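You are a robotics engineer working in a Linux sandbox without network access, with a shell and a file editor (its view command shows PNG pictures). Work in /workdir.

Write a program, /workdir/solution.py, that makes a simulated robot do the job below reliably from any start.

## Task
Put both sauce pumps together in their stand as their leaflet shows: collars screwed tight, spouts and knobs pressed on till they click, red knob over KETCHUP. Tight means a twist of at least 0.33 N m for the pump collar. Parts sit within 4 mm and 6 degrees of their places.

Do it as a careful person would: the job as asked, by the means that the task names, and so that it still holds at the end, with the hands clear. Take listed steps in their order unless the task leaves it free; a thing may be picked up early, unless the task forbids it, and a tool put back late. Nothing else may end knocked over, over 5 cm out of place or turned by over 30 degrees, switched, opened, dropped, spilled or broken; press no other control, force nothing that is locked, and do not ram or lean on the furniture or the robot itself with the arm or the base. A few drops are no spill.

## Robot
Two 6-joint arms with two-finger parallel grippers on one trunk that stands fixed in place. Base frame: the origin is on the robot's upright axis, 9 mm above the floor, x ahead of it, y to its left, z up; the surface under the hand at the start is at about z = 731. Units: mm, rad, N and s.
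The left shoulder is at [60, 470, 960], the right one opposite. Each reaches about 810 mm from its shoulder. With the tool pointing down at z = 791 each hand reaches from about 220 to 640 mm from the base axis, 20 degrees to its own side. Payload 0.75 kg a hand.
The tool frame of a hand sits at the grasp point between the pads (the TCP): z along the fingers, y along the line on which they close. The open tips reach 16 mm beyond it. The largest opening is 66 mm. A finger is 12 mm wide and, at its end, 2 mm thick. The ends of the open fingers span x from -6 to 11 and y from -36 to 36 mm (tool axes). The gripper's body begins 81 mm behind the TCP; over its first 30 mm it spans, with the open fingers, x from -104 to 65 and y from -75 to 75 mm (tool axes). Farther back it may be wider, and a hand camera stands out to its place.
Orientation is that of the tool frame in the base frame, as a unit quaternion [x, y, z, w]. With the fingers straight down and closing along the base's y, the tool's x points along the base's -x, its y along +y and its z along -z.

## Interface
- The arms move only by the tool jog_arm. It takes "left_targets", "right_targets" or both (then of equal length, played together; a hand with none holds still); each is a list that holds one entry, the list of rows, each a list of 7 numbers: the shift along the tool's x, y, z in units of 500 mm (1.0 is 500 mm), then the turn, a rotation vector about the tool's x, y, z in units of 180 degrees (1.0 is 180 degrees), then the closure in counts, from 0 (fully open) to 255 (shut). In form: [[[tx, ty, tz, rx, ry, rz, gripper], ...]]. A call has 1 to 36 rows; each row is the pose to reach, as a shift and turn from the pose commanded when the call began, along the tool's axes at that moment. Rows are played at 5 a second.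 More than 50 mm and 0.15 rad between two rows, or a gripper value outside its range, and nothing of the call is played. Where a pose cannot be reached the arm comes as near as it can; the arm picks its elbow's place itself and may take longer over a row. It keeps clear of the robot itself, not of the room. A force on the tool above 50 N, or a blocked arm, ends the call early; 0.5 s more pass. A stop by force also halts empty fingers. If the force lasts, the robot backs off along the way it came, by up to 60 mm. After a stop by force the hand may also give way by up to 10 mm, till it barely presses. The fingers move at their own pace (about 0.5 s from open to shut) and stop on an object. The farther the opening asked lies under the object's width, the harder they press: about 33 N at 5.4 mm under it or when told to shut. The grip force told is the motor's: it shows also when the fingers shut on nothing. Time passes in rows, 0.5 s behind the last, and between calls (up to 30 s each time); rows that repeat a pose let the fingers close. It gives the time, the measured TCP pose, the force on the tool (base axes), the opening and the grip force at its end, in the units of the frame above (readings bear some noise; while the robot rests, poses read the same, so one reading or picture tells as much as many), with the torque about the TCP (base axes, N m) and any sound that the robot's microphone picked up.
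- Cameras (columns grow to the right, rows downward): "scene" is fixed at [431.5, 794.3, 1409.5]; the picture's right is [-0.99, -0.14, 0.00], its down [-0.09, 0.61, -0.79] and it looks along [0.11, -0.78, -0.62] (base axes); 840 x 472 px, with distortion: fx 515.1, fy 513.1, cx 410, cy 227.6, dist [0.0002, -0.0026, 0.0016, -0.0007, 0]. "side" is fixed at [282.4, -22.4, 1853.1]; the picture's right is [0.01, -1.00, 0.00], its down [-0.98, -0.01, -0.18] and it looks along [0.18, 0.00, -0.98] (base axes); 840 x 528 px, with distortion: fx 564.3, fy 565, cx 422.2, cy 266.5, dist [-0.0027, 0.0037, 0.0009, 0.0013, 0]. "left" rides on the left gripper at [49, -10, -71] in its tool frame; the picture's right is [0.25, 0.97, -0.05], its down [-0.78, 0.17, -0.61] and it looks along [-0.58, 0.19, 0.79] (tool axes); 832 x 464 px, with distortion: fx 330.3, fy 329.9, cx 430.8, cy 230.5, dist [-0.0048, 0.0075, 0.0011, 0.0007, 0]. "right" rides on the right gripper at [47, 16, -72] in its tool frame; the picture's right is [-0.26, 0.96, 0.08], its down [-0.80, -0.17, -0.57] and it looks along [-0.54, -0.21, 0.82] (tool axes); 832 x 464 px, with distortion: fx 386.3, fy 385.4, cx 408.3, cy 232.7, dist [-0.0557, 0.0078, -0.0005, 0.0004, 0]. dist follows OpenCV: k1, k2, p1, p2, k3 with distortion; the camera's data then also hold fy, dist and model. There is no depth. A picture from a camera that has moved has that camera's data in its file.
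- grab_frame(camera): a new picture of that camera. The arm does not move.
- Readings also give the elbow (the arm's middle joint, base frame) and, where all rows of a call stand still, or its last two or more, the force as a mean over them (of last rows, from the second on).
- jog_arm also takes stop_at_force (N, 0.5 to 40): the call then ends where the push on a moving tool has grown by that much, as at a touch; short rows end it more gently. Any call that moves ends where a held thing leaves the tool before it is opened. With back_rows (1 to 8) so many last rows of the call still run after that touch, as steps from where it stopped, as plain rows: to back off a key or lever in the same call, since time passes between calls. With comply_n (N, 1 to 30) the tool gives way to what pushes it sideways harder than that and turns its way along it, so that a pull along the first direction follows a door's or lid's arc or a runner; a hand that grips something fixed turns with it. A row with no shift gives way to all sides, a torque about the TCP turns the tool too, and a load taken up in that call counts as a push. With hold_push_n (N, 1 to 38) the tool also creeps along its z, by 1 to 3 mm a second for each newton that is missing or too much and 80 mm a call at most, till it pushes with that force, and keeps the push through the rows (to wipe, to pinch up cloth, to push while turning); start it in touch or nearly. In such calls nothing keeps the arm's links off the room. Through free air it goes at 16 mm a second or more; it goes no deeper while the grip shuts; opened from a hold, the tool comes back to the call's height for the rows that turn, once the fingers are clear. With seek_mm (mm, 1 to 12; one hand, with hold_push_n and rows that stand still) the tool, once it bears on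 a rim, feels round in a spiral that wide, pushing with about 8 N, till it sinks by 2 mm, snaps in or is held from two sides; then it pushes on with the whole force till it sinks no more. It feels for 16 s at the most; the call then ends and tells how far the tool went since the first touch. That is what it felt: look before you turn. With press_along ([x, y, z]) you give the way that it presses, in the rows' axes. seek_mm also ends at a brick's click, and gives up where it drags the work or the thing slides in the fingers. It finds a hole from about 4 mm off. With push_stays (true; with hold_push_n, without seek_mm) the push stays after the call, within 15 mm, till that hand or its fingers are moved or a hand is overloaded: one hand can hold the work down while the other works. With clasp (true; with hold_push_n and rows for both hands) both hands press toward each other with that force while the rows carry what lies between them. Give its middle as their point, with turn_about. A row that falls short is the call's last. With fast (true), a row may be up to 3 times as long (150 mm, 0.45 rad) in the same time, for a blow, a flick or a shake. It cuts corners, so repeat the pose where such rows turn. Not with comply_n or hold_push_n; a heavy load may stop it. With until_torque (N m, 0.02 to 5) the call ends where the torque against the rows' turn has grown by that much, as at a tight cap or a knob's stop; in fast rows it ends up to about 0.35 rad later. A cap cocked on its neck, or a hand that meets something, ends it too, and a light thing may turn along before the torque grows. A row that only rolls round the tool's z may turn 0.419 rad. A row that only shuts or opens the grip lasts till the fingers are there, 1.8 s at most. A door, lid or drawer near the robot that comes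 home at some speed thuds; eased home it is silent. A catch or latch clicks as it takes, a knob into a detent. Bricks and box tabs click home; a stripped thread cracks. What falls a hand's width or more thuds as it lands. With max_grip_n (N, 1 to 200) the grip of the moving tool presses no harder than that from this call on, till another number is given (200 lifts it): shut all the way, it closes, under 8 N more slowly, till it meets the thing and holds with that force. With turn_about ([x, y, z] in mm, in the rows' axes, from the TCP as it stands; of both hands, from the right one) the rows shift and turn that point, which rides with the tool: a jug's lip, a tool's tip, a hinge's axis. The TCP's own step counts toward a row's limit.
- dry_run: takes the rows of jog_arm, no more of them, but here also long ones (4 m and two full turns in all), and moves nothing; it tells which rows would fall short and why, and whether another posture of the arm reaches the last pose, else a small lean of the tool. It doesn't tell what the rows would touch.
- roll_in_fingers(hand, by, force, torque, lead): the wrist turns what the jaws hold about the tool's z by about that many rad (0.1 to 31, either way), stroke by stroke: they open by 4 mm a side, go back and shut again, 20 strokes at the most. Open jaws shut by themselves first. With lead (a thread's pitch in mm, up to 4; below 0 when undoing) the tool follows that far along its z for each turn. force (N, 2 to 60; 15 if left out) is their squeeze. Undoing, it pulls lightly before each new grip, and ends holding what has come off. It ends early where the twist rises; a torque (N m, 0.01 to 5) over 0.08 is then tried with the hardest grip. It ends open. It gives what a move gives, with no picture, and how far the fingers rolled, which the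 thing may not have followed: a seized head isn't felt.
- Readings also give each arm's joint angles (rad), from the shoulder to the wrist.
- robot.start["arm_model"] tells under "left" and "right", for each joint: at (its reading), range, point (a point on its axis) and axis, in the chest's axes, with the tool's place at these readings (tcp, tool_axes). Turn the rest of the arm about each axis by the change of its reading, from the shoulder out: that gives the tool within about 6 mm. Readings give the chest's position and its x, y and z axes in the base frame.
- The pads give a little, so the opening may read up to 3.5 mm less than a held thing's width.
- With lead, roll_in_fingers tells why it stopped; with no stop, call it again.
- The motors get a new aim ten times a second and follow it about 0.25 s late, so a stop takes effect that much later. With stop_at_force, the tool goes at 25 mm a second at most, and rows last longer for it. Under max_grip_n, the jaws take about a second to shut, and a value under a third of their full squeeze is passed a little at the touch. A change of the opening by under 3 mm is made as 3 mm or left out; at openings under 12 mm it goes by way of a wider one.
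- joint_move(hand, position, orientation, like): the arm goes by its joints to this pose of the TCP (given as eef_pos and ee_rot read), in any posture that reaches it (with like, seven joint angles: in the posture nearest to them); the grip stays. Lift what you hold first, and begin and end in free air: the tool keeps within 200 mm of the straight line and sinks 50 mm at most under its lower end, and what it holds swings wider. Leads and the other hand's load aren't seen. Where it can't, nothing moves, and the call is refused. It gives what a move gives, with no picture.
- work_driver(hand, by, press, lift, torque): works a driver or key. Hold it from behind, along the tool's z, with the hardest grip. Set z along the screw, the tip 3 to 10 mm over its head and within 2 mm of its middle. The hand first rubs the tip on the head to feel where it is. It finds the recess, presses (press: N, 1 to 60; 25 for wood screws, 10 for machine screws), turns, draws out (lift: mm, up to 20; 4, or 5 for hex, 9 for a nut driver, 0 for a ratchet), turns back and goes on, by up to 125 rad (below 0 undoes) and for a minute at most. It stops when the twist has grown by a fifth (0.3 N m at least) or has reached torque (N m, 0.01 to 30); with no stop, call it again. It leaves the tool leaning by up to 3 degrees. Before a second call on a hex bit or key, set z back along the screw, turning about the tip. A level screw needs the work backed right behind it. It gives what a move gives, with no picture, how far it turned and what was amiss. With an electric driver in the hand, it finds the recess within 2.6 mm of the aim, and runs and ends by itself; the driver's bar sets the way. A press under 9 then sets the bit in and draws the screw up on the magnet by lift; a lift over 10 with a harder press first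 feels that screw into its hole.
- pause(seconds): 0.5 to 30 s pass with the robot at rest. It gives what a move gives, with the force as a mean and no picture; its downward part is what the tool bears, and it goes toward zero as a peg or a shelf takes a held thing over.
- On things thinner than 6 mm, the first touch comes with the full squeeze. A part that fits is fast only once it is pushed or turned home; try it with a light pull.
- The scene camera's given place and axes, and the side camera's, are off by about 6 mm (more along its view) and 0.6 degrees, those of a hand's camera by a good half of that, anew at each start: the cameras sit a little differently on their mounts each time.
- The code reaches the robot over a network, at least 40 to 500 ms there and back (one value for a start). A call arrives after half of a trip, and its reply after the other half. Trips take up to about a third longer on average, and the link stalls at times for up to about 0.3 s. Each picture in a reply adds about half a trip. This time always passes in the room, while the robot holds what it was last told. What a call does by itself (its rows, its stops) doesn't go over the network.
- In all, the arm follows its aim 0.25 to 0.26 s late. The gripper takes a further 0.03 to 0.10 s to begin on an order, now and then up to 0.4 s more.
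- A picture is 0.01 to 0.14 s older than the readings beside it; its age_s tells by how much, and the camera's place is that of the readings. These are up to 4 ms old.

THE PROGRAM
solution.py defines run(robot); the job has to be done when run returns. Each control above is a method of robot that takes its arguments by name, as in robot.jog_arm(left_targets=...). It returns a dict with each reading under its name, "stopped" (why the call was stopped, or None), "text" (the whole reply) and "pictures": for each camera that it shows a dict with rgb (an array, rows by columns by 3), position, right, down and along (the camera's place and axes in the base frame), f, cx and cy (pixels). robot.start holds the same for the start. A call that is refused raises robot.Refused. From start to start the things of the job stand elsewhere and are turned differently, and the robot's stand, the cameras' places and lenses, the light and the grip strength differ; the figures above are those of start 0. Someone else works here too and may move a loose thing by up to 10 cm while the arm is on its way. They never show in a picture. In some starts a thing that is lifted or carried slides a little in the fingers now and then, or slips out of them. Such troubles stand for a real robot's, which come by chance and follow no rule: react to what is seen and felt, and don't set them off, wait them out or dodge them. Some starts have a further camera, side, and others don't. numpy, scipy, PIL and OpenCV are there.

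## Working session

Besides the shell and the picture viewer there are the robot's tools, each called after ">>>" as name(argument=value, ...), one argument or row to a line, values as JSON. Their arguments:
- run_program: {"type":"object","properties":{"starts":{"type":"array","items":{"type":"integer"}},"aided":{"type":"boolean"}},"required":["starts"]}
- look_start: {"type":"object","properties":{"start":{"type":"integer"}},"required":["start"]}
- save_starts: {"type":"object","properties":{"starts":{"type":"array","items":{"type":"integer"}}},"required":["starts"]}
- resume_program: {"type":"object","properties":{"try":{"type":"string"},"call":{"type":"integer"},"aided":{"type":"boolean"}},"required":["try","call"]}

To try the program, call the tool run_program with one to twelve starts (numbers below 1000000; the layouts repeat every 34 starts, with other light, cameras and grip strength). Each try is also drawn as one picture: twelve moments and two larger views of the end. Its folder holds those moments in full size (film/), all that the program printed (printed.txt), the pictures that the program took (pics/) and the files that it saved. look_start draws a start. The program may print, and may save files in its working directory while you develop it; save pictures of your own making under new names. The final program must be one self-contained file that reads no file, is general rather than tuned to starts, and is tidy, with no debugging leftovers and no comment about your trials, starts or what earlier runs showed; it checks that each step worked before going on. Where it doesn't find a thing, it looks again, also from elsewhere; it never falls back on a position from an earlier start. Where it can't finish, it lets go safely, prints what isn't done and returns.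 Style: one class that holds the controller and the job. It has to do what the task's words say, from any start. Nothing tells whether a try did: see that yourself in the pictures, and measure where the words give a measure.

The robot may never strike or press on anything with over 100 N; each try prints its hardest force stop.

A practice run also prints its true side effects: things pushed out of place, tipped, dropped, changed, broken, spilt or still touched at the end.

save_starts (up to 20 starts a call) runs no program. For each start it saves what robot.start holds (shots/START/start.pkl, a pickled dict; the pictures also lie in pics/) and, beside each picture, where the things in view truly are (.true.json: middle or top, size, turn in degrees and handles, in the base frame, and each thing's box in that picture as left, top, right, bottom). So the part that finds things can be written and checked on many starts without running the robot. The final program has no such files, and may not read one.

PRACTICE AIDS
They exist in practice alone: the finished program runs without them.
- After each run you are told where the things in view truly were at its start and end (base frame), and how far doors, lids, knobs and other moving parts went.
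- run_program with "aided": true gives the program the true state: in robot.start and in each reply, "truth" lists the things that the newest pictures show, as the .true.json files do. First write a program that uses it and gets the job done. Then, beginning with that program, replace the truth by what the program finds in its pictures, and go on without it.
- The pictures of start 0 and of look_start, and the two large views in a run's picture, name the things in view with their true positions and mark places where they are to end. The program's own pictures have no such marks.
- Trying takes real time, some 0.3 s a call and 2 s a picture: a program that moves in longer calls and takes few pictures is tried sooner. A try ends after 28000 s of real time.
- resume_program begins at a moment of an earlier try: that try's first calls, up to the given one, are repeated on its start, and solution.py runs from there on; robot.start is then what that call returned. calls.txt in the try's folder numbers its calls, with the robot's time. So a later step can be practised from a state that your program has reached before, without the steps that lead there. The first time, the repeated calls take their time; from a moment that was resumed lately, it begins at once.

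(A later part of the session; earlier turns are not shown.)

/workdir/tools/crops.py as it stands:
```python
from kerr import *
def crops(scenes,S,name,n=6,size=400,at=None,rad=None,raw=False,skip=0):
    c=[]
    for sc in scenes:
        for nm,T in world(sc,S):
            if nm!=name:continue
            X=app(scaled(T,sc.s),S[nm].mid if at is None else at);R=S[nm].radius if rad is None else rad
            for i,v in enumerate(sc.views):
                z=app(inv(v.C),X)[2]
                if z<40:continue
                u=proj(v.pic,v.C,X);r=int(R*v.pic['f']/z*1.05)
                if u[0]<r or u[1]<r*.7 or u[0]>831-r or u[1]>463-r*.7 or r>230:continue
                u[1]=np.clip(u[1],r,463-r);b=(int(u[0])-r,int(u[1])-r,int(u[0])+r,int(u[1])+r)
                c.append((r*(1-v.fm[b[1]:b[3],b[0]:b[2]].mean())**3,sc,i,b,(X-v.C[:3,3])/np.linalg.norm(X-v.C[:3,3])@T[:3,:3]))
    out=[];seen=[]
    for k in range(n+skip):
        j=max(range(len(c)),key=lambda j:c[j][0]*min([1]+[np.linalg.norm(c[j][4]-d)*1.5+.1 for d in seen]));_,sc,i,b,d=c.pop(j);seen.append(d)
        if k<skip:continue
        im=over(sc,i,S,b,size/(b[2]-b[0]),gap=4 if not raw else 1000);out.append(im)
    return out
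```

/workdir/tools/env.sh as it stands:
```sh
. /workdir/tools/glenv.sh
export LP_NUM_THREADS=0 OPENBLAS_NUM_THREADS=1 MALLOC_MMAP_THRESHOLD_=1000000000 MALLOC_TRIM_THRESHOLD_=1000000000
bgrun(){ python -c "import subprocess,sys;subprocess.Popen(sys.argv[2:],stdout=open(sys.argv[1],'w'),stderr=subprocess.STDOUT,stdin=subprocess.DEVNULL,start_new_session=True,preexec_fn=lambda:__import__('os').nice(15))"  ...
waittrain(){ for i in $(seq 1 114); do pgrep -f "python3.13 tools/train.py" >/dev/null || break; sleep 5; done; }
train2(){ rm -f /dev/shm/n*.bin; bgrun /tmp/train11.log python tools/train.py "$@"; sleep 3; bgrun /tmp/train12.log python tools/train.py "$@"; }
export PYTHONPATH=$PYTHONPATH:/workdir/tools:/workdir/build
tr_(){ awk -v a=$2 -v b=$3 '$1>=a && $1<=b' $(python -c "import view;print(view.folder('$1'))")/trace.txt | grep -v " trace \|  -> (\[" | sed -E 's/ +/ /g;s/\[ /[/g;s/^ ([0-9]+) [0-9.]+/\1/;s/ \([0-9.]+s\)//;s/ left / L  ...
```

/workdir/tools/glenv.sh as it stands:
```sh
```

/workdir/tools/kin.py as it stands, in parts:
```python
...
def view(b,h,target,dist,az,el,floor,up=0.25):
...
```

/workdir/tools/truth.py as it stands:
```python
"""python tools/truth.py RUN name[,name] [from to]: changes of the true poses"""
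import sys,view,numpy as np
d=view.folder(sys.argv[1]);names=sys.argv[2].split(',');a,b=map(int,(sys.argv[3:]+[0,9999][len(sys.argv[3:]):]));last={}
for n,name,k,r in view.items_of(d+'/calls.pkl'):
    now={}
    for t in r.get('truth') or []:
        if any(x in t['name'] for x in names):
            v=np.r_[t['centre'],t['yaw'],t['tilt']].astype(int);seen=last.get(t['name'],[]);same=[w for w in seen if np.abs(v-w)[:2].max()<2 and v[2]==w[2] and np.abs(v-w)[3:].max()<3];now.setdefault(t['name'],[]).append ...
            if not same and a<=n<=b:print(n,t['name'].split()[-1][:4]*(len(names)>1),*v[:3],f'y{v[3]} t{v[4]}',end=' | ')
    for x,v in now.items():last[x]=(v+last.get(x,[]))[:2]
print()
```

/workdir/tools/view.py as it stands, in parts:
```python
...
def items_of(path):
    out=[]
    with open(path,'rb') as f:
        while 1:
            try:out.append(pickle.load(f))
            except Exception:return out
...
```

View /workdir/v/a.png

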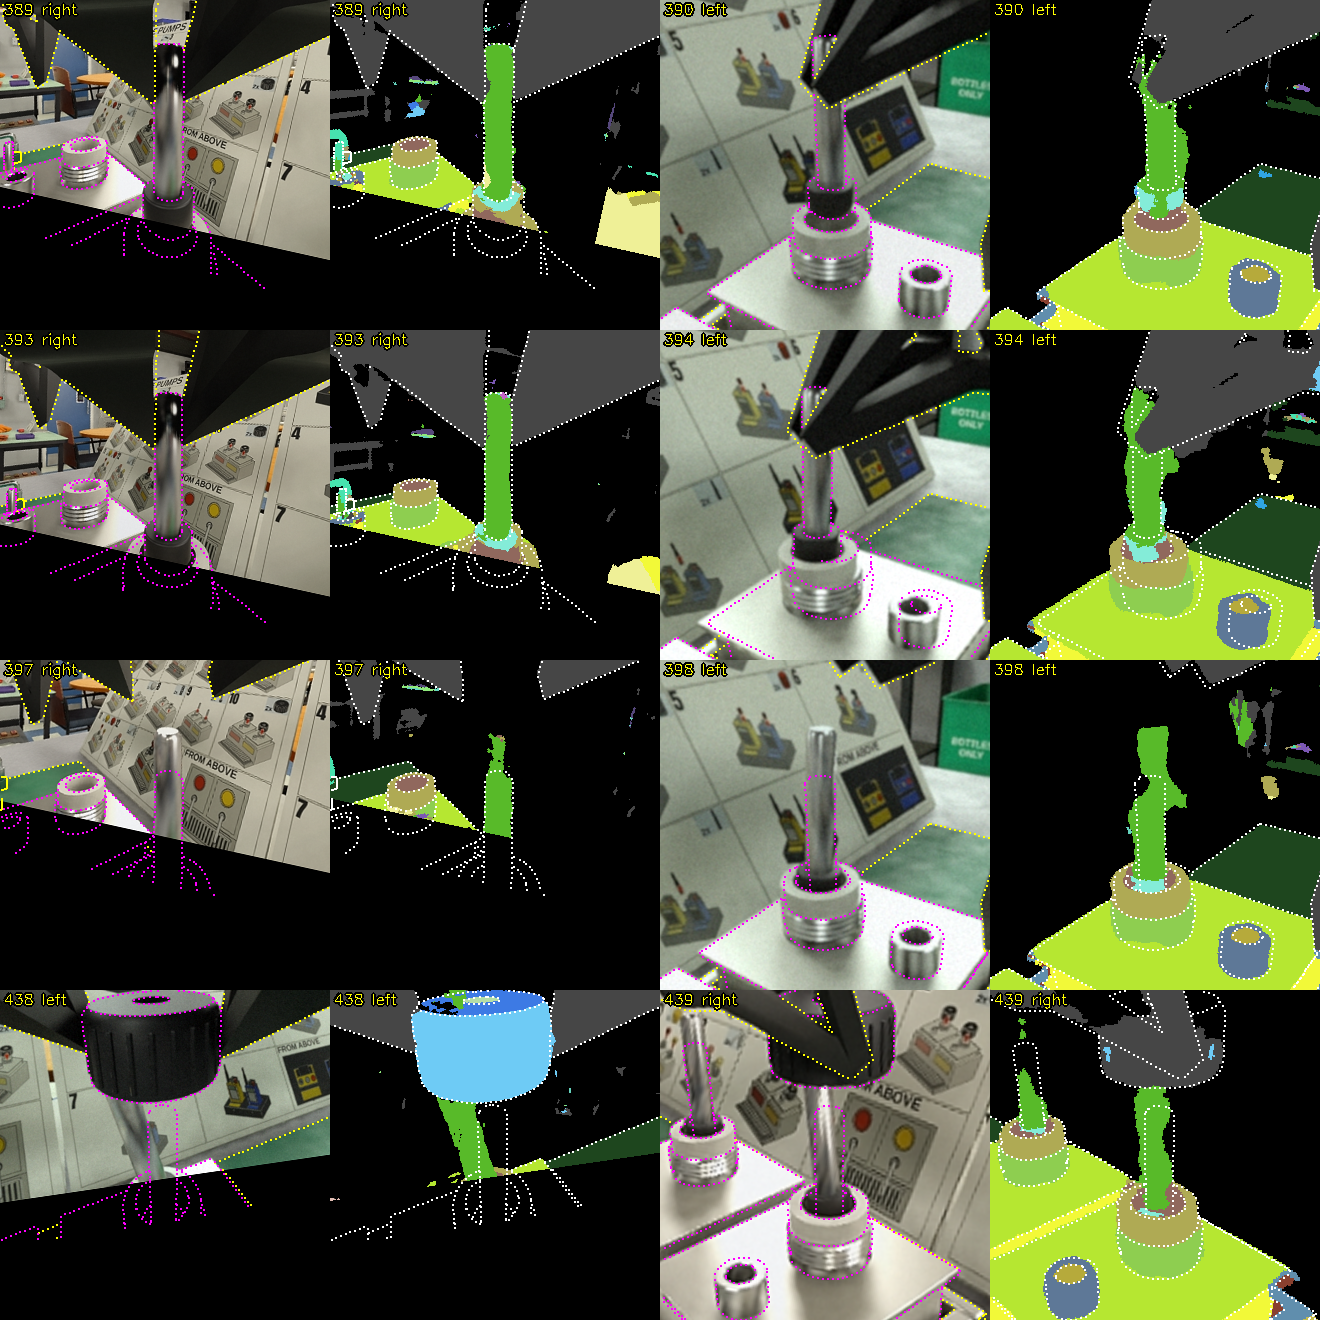

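```bash
cd /workdir && . tools/env.sh; python tools/truth.py 016_29 spring,ball 270 380; python - <<'E'
import view
for s in(29,20):
  r=view.items_of(f'runs/016_start{s}/calls.pkl')[425 if s==29 else 490][3]
  for t in r['truth'][2:8]:print(t)
E
tr_ 016_20 442 455 | grep glide; tr_ 016_20 476 480 | grep glide;  tr_ 016_4 444 449 | grep glide; tr_ 016_4 482 486 | grep glide; tr_ 016_29 417 421 | grep glide
```

```text
270 ball 566 30 880 y177 t71 | 273 ball 565 31 877 y178 t71 | 277 ball 564 31 791 y-137 t74 | 288 ball 396 423 786 y-111 t1 | 290 ball 555 133 890 y-140 t11 | 291 ball 360 441 1080 y-106 t22 | 295 ball 543 152 892 y-138 t11 | 296 ball 556 132 879 y-140 t10 | 297 ball 559 131 882 y-140 t11 | 298 ball 557 133 880 y-140 t10 | 301 ball 558 132 884 y-140 t11 | 302 ball 560 132 884 y-140 t11 | 303 ball 559 133 881 y-140 t11 | 304 ball 558 133 880 y-140 t10 | 307 ball 557 133 875 y-140 t10 | 308 ball 557 133 877 y-140 t10 | 311 ball 557 133 791 y-133 t60 | 321 spri 421 -205 803 y179 t0 | 324 spri 563 30 905 y-133 t1 | 328 spri 563 31 892 y-133 t1 | 329 spri 564 32 894 y-133 t1 | 332 spri 564 31 887 y-133 t1 | 333 spri 564 31 865 y-133 t1 | 336 spri 564 31 808 y-134 t0 | 349 spri 430 255 801 y11 t1 | 352 spri 555 133 905 y23 t0 | 356 spri 557 133 893 y24 t1 | 359 spri 560 132 890 y24 t2 | 360 spri 558 133 898 y24 t2 | 361 spri 559 133 893 y24 t2 | 362 spri 557 134 892 y24 t1 | 363 spri 558 133 897 y24 t2 | 366 spri 557 134 884 y23 t1 | 367 spri 557 133 866 y23 t2 | 370 spri 557 133 808 y22 t0 | 
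{'name': 'pump barrel', 'centre': [558.0, 132.0, 822.0], 'size': [33.0, 33.0, 90.0], 'yaw': 79.0, 'tilt': 0, 'foot_top_z': [777.0, 867.0]}
{'name': 'valve ball', 'centre': [558.0, 132.0, 791.0], 'size': [15.0, 15.0, 15.0], 'yaw': -132.0, 'tilt': 60, 'foot_top_z': [778.0, 803.0]}
{'name': 'pump spring', 'centre': [558.0, 132.0, 808.0], 'size': [19.0, 18.0, 47.0], 'yaw': 22.0, 'tilt': 0, 'foot_top_z': [785.0, 832.0]}
{'name': 'pump plunger', 'centre': [559.0, 132.0, 893.0], 'size': [19.0, 19.0, 69.0], 'yaw': 42.0, 'tilt': 1, 'foot_top_z': [859.0, 928.0]}
{'name': 'sauce jar', 'centre': [540.0, 131.0, 796.0], 'size': [85.0, 94.0, 87.0], 'yaw': 95.0, 'tilt': 0, 'foot_top_z': [753.0, 839.0]}
{'name': 'pump lid', 'centre': [541.0, 131.0, 845.0], 'size': [89.0, 98.0, 24.0], 'yaw': -85.0, 'tilt': 0, 'foot_top_z': [834.0, 857.0]}
{'name': 'pump barrel', 'centre': [604.0, -31.0, 827.0], 'size': [34.0, 34.0, 92.0], 'yaw': -152.0, 'tilt': 0, 'foot_top_z': [781.0, 873.0]}
{'name': 'valve ball', 'centre': [604.0, -31.0, 795.0], 'size': [15.0, 15.0, 15.0], 'yaw': 125.0, 'tilt': 53, 'foot_top_z': [782.0, 808.0]}
{'name': 'pump spring', 'centre': [604.0, -31.0, 813.0], 'size': [20.0, 19.0, 48.0], 'yaw': -147.0, 'tilt': 0, 'foot_top_z': [789.0, 837.0]}
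{'name': 'pump plunger', 'centre': [604.0, -31.0, 892.0], 'size': [20.0, 20.0, 71.0], 'yaw': 72.0, 'tilt': 1, 'foot_top_z': [856.0, 927.0]}
{'name': 'sauce jar', 'centre': [587.0, -30.0, 801.0], 'size': [87.0, 97.0, 89.0], 'yaw': 85.0, 'tilt': 0, 'foot_top_z': [756.0, 845.0]}
{'name': 'pump lid', 'centre': [586.0, -30.0, 851.0], 'size': [91.0, 101.0, 24.0], 'yaw': -95.0, 'tilt': 0, 'foot_top_z': [839.0, 863.0]}
442 glide R [602.3 -41. 940.6] t40 a40 err [0.3 0.6 -1.2] [0.1 0.3 -0. ] F [13. 10.4 0. ] Mz -0.04 w 10.0
443 glide R [602.3 -41. 940.6] t40 a40 err [0.2 0. -0.9] [-0.1 -0.1 0.1] F [13.5 9.8 -0.5] Mz -0.06 w 10.0
446 glide R [602.6 -40.7 931. ] t40 a39 err [0.4 -0.3 2.7] [-0. -0.2 -0.1] F [-3.3 -2.9 2.6] Mz 0.07 w 10.0
447 glide R [602.6 -40.8 940.6] t40 a39 err [0. 0.2 0.1] [0.2 -0. 0. ] F [7.5 7. -1.6] Mz 0.04 w 10.0
450 glide R [602.6 -40.8 931. ] t40 a39 err [0.6 0.2 0.8] [0.2 -0.3 0. ] F [0.3 1.4 3.3] Mz 0.05 w 10.0
451 glide R [602.6 -40.7 912. ] t40 a39 err [2. 1.2 9.9] [0.7 -1. 0. ] F [-0.8 -0.9 5.3] Mz -0.01 w 10.0
455 glide R [593.4 -49.5 958.8] t41 a39 err [0.4 -0. -0.3] [0. -0.2 0.1] F [9.1 8.1 -0.2] Mz 0.02 w 28.9
477 glide R [593.5 -145.3 932.5] t18 a26 err [1.1 -0.2 2. ] [0.2 -0. 0.1] F [13.4 8.4 2.7] Mz -0.06 w 10.4
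478 glide R [593.5 -145.2 913.5] t18 a26 err [2.2 1.3 12.9] [0.5 -1.5 0.2] F [2. 1.2 9.4] Mz 0.03 w 10.4
445 glide R [580.7 -1.9 927.7] t40 a45 err [0.6 0.5 -0.8] [0.2 -0.2 0. ] F [4.8 6. 5. ] Mz -0.07 w 10.0
446 glide R [580.7 -1.9 909. ] t40 a45 err [2.4 1.9 11.2] [1. -1. -0.2] F [3.8 4. 10.4] Mz 0.0 w 10.0
483 glide R [579.9 -101.8 929.6] t27 a30 err [0.4 0.1 0.8] [0.1 -0.4 0.2] F [4.2 3. 5.8] Mz 0.0 w 10.0
484 glide R [579.9 -101.8 910.9] t27 a30 err [2.5 1.4 10.6] [0.6 -1.3 0. ] F [-5.6 -4. 5.1] Mz 0.04 w 10.0
418 glide L [557.1 132.7 924.6] t10 a-29 err [-0.3 -0. 2.6] [-0. -0.3 -0. ] F [12.3 -9.6 3.7] Mz 0.03 w 9.9
419 glide L [557.1 132.7 906.1] t10 a-29 err [2.1 -1.3 16. ] [-1. -1.1 0.1] F [1.7 -1.6 17.3] Mz 0.09 w 9.9
```

```bash
cd /workdir && ls v/*leaf* 2>/dev/null; sed -n 1,30p tools/leaf.py | cut -c1-200
```

```text
import sys; sys.path.insert(0,'tools')
from crops import *
scenes,dim=pickle.load(open('v/scenes6.pkl','rb'));S=shapes(dim);sift=cv2.SIFT_create();bf=cv2.BFMatcher()
def und(p,u):return cv2.undistortPoints(np.array(u,'f')[None],np.array([[p['f'],0,p['cx']],[0,p['fy'],p['cy']],[0,0,1]]),np.array(p['dist']))[:,0]
rng=np.random.default_rng(0)
for sc in scenes:
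    K=[sift.detectAndCompute(v.pic['rgb'],(~v.fm).astype('u1')) for v in sc.views];P=[]
    for i in range(len(K)):
        for j in range(i):
            a,b=sc.views[i],sc.views[j]
            if a.hand!=b.hand or np.linalg.norm(a.C[:3,3]-b.C[:3,3])<50 or min(len(K[i][0]),len(K[j][0]))<60:continue
            m=[x for x,y in bf.knnMatch(K[i][1],K[j][1],k=2) if x.distance<.65*y.distance]
            if len(m)<8:continue
            u=und(a.pic,[K[i][0][x.queryIdx].pt for x in m]);w=und(b.pic,[K[j][0][x.trainIdx].pt for x in m])
            X=cv2.triangulatePoints(inv(a.C)[:3],inv(b.C)[:3],u.T,w.T).T;X=X[:,:3]/X[:,3:];c=app(inv(a.C),X);P+=list(app(inv(sc.B),X[np.linalg.norm(c[:,:2]/c[:,2:]-u,axis=1)<.003])/sc.s)
    P=np.array(P);P=P[(P[:,0]>140)&(P[:,0]<400)&(P[:,2]>0)];sc.pl={}
    for sg in(1,-1):
        Q=P[P[:,1]*sg>0];A=np.c_[Q[:,1:],np.ones(len(Q))]
        best=max((np.abs(A@np.linalg.lstsq(A[k],Q[k,0])[0]-Q[:,0])<2 for k in rng.integers(len(Q),size=(300,3))),key=np.sum)
        c=np.linalg.lstsq(A[best],Q[best,0])[0];print(sc.start,sg,c.round(3),best.sum(),len(Q),Q[best].min(0).round(),Q[best].max(0).round());sc.pl[sg]=c
sc=scenes[0];out=[]
ims=[(v.pic['rgb'],v.fm) for s in scenes for v in s.views]
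for st in(10,17,23):
    L=pickle.load(open(f'runs/010_start{st}/log.pkl','rb'))
    for h in SIDE:
        E=[e for e in L if e['cam']==h];fm=np.percentile([e['pic']['rgb'].max(2) for e in E],75,axis=0)<105;fm=cv2.dilate(fm.astype('u1'),np.ones((9,9)))>0
        ims+=[(e['pic']['rgb'],fm) for e in E]
K=[sift.detectAndCompute(a,(~m).astype('u1')) for a,m in ims]
for sg in(1,-1):
    y,t=np.meshgrid(np.linspace(520,-40,1232) if sg>0 else np.linspace(40,-520,1232),np.linspace(390,-30,924));c=sc.pl[sg];z=t/np.hypot(1,c[1])
```

```bash
cd /workdir && ls && ls code tools runs && wc -l code/*.py
```

```text
boot
build
code
data
pics
runs
shots
solution.py
src
start0
tools
v
code:
a_geom.py
b_sight.py
c_arms.py
d_parts.py
e_know.py
f_move.py
g_plan.py
h_job.py
z_end.py

runs:
002_start1
004_start0
005_start0
005_start1
005_start2
005_start3
005_start4
005_start5
006_start3
006_start6
007_start6
008_start6
009_start6
010_start10
010_start17
010_start23
011_start6
012_start6
013_start1
013_start3
013_start6
015_start1
015_start3
015_start4
015_start6
016_start18
016_start20
016_start29
016_start4

tools:
__pycache__
ba.py
boot.py
bot.py
build.py
crops.py
dev.py
ed.py
env.sh
ffit.py
geo.py
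geom0.py
gl.py
glenv.sh
kerr.py
kin.py
label.py
leaf.py
m2.py
measure0.py
pano.py
render.py
scales.json
sheet.py
show.py
showreal.py
synth.py
tdry.py
tplan.py
train.py
truth.py
tseg.py
tstand.py
tswing.py
view.py
zoom.py
  315 code/a_geom.py
   98 code/b_sight.py
  105 code/c_arms.py
  126 code/d_parts.py
  315 code/e_know.py
  207 code/f_move.py
   85 code/g_plan.py
  318 code/h_job.py
    5 code/z_end.py
 1574 total
```

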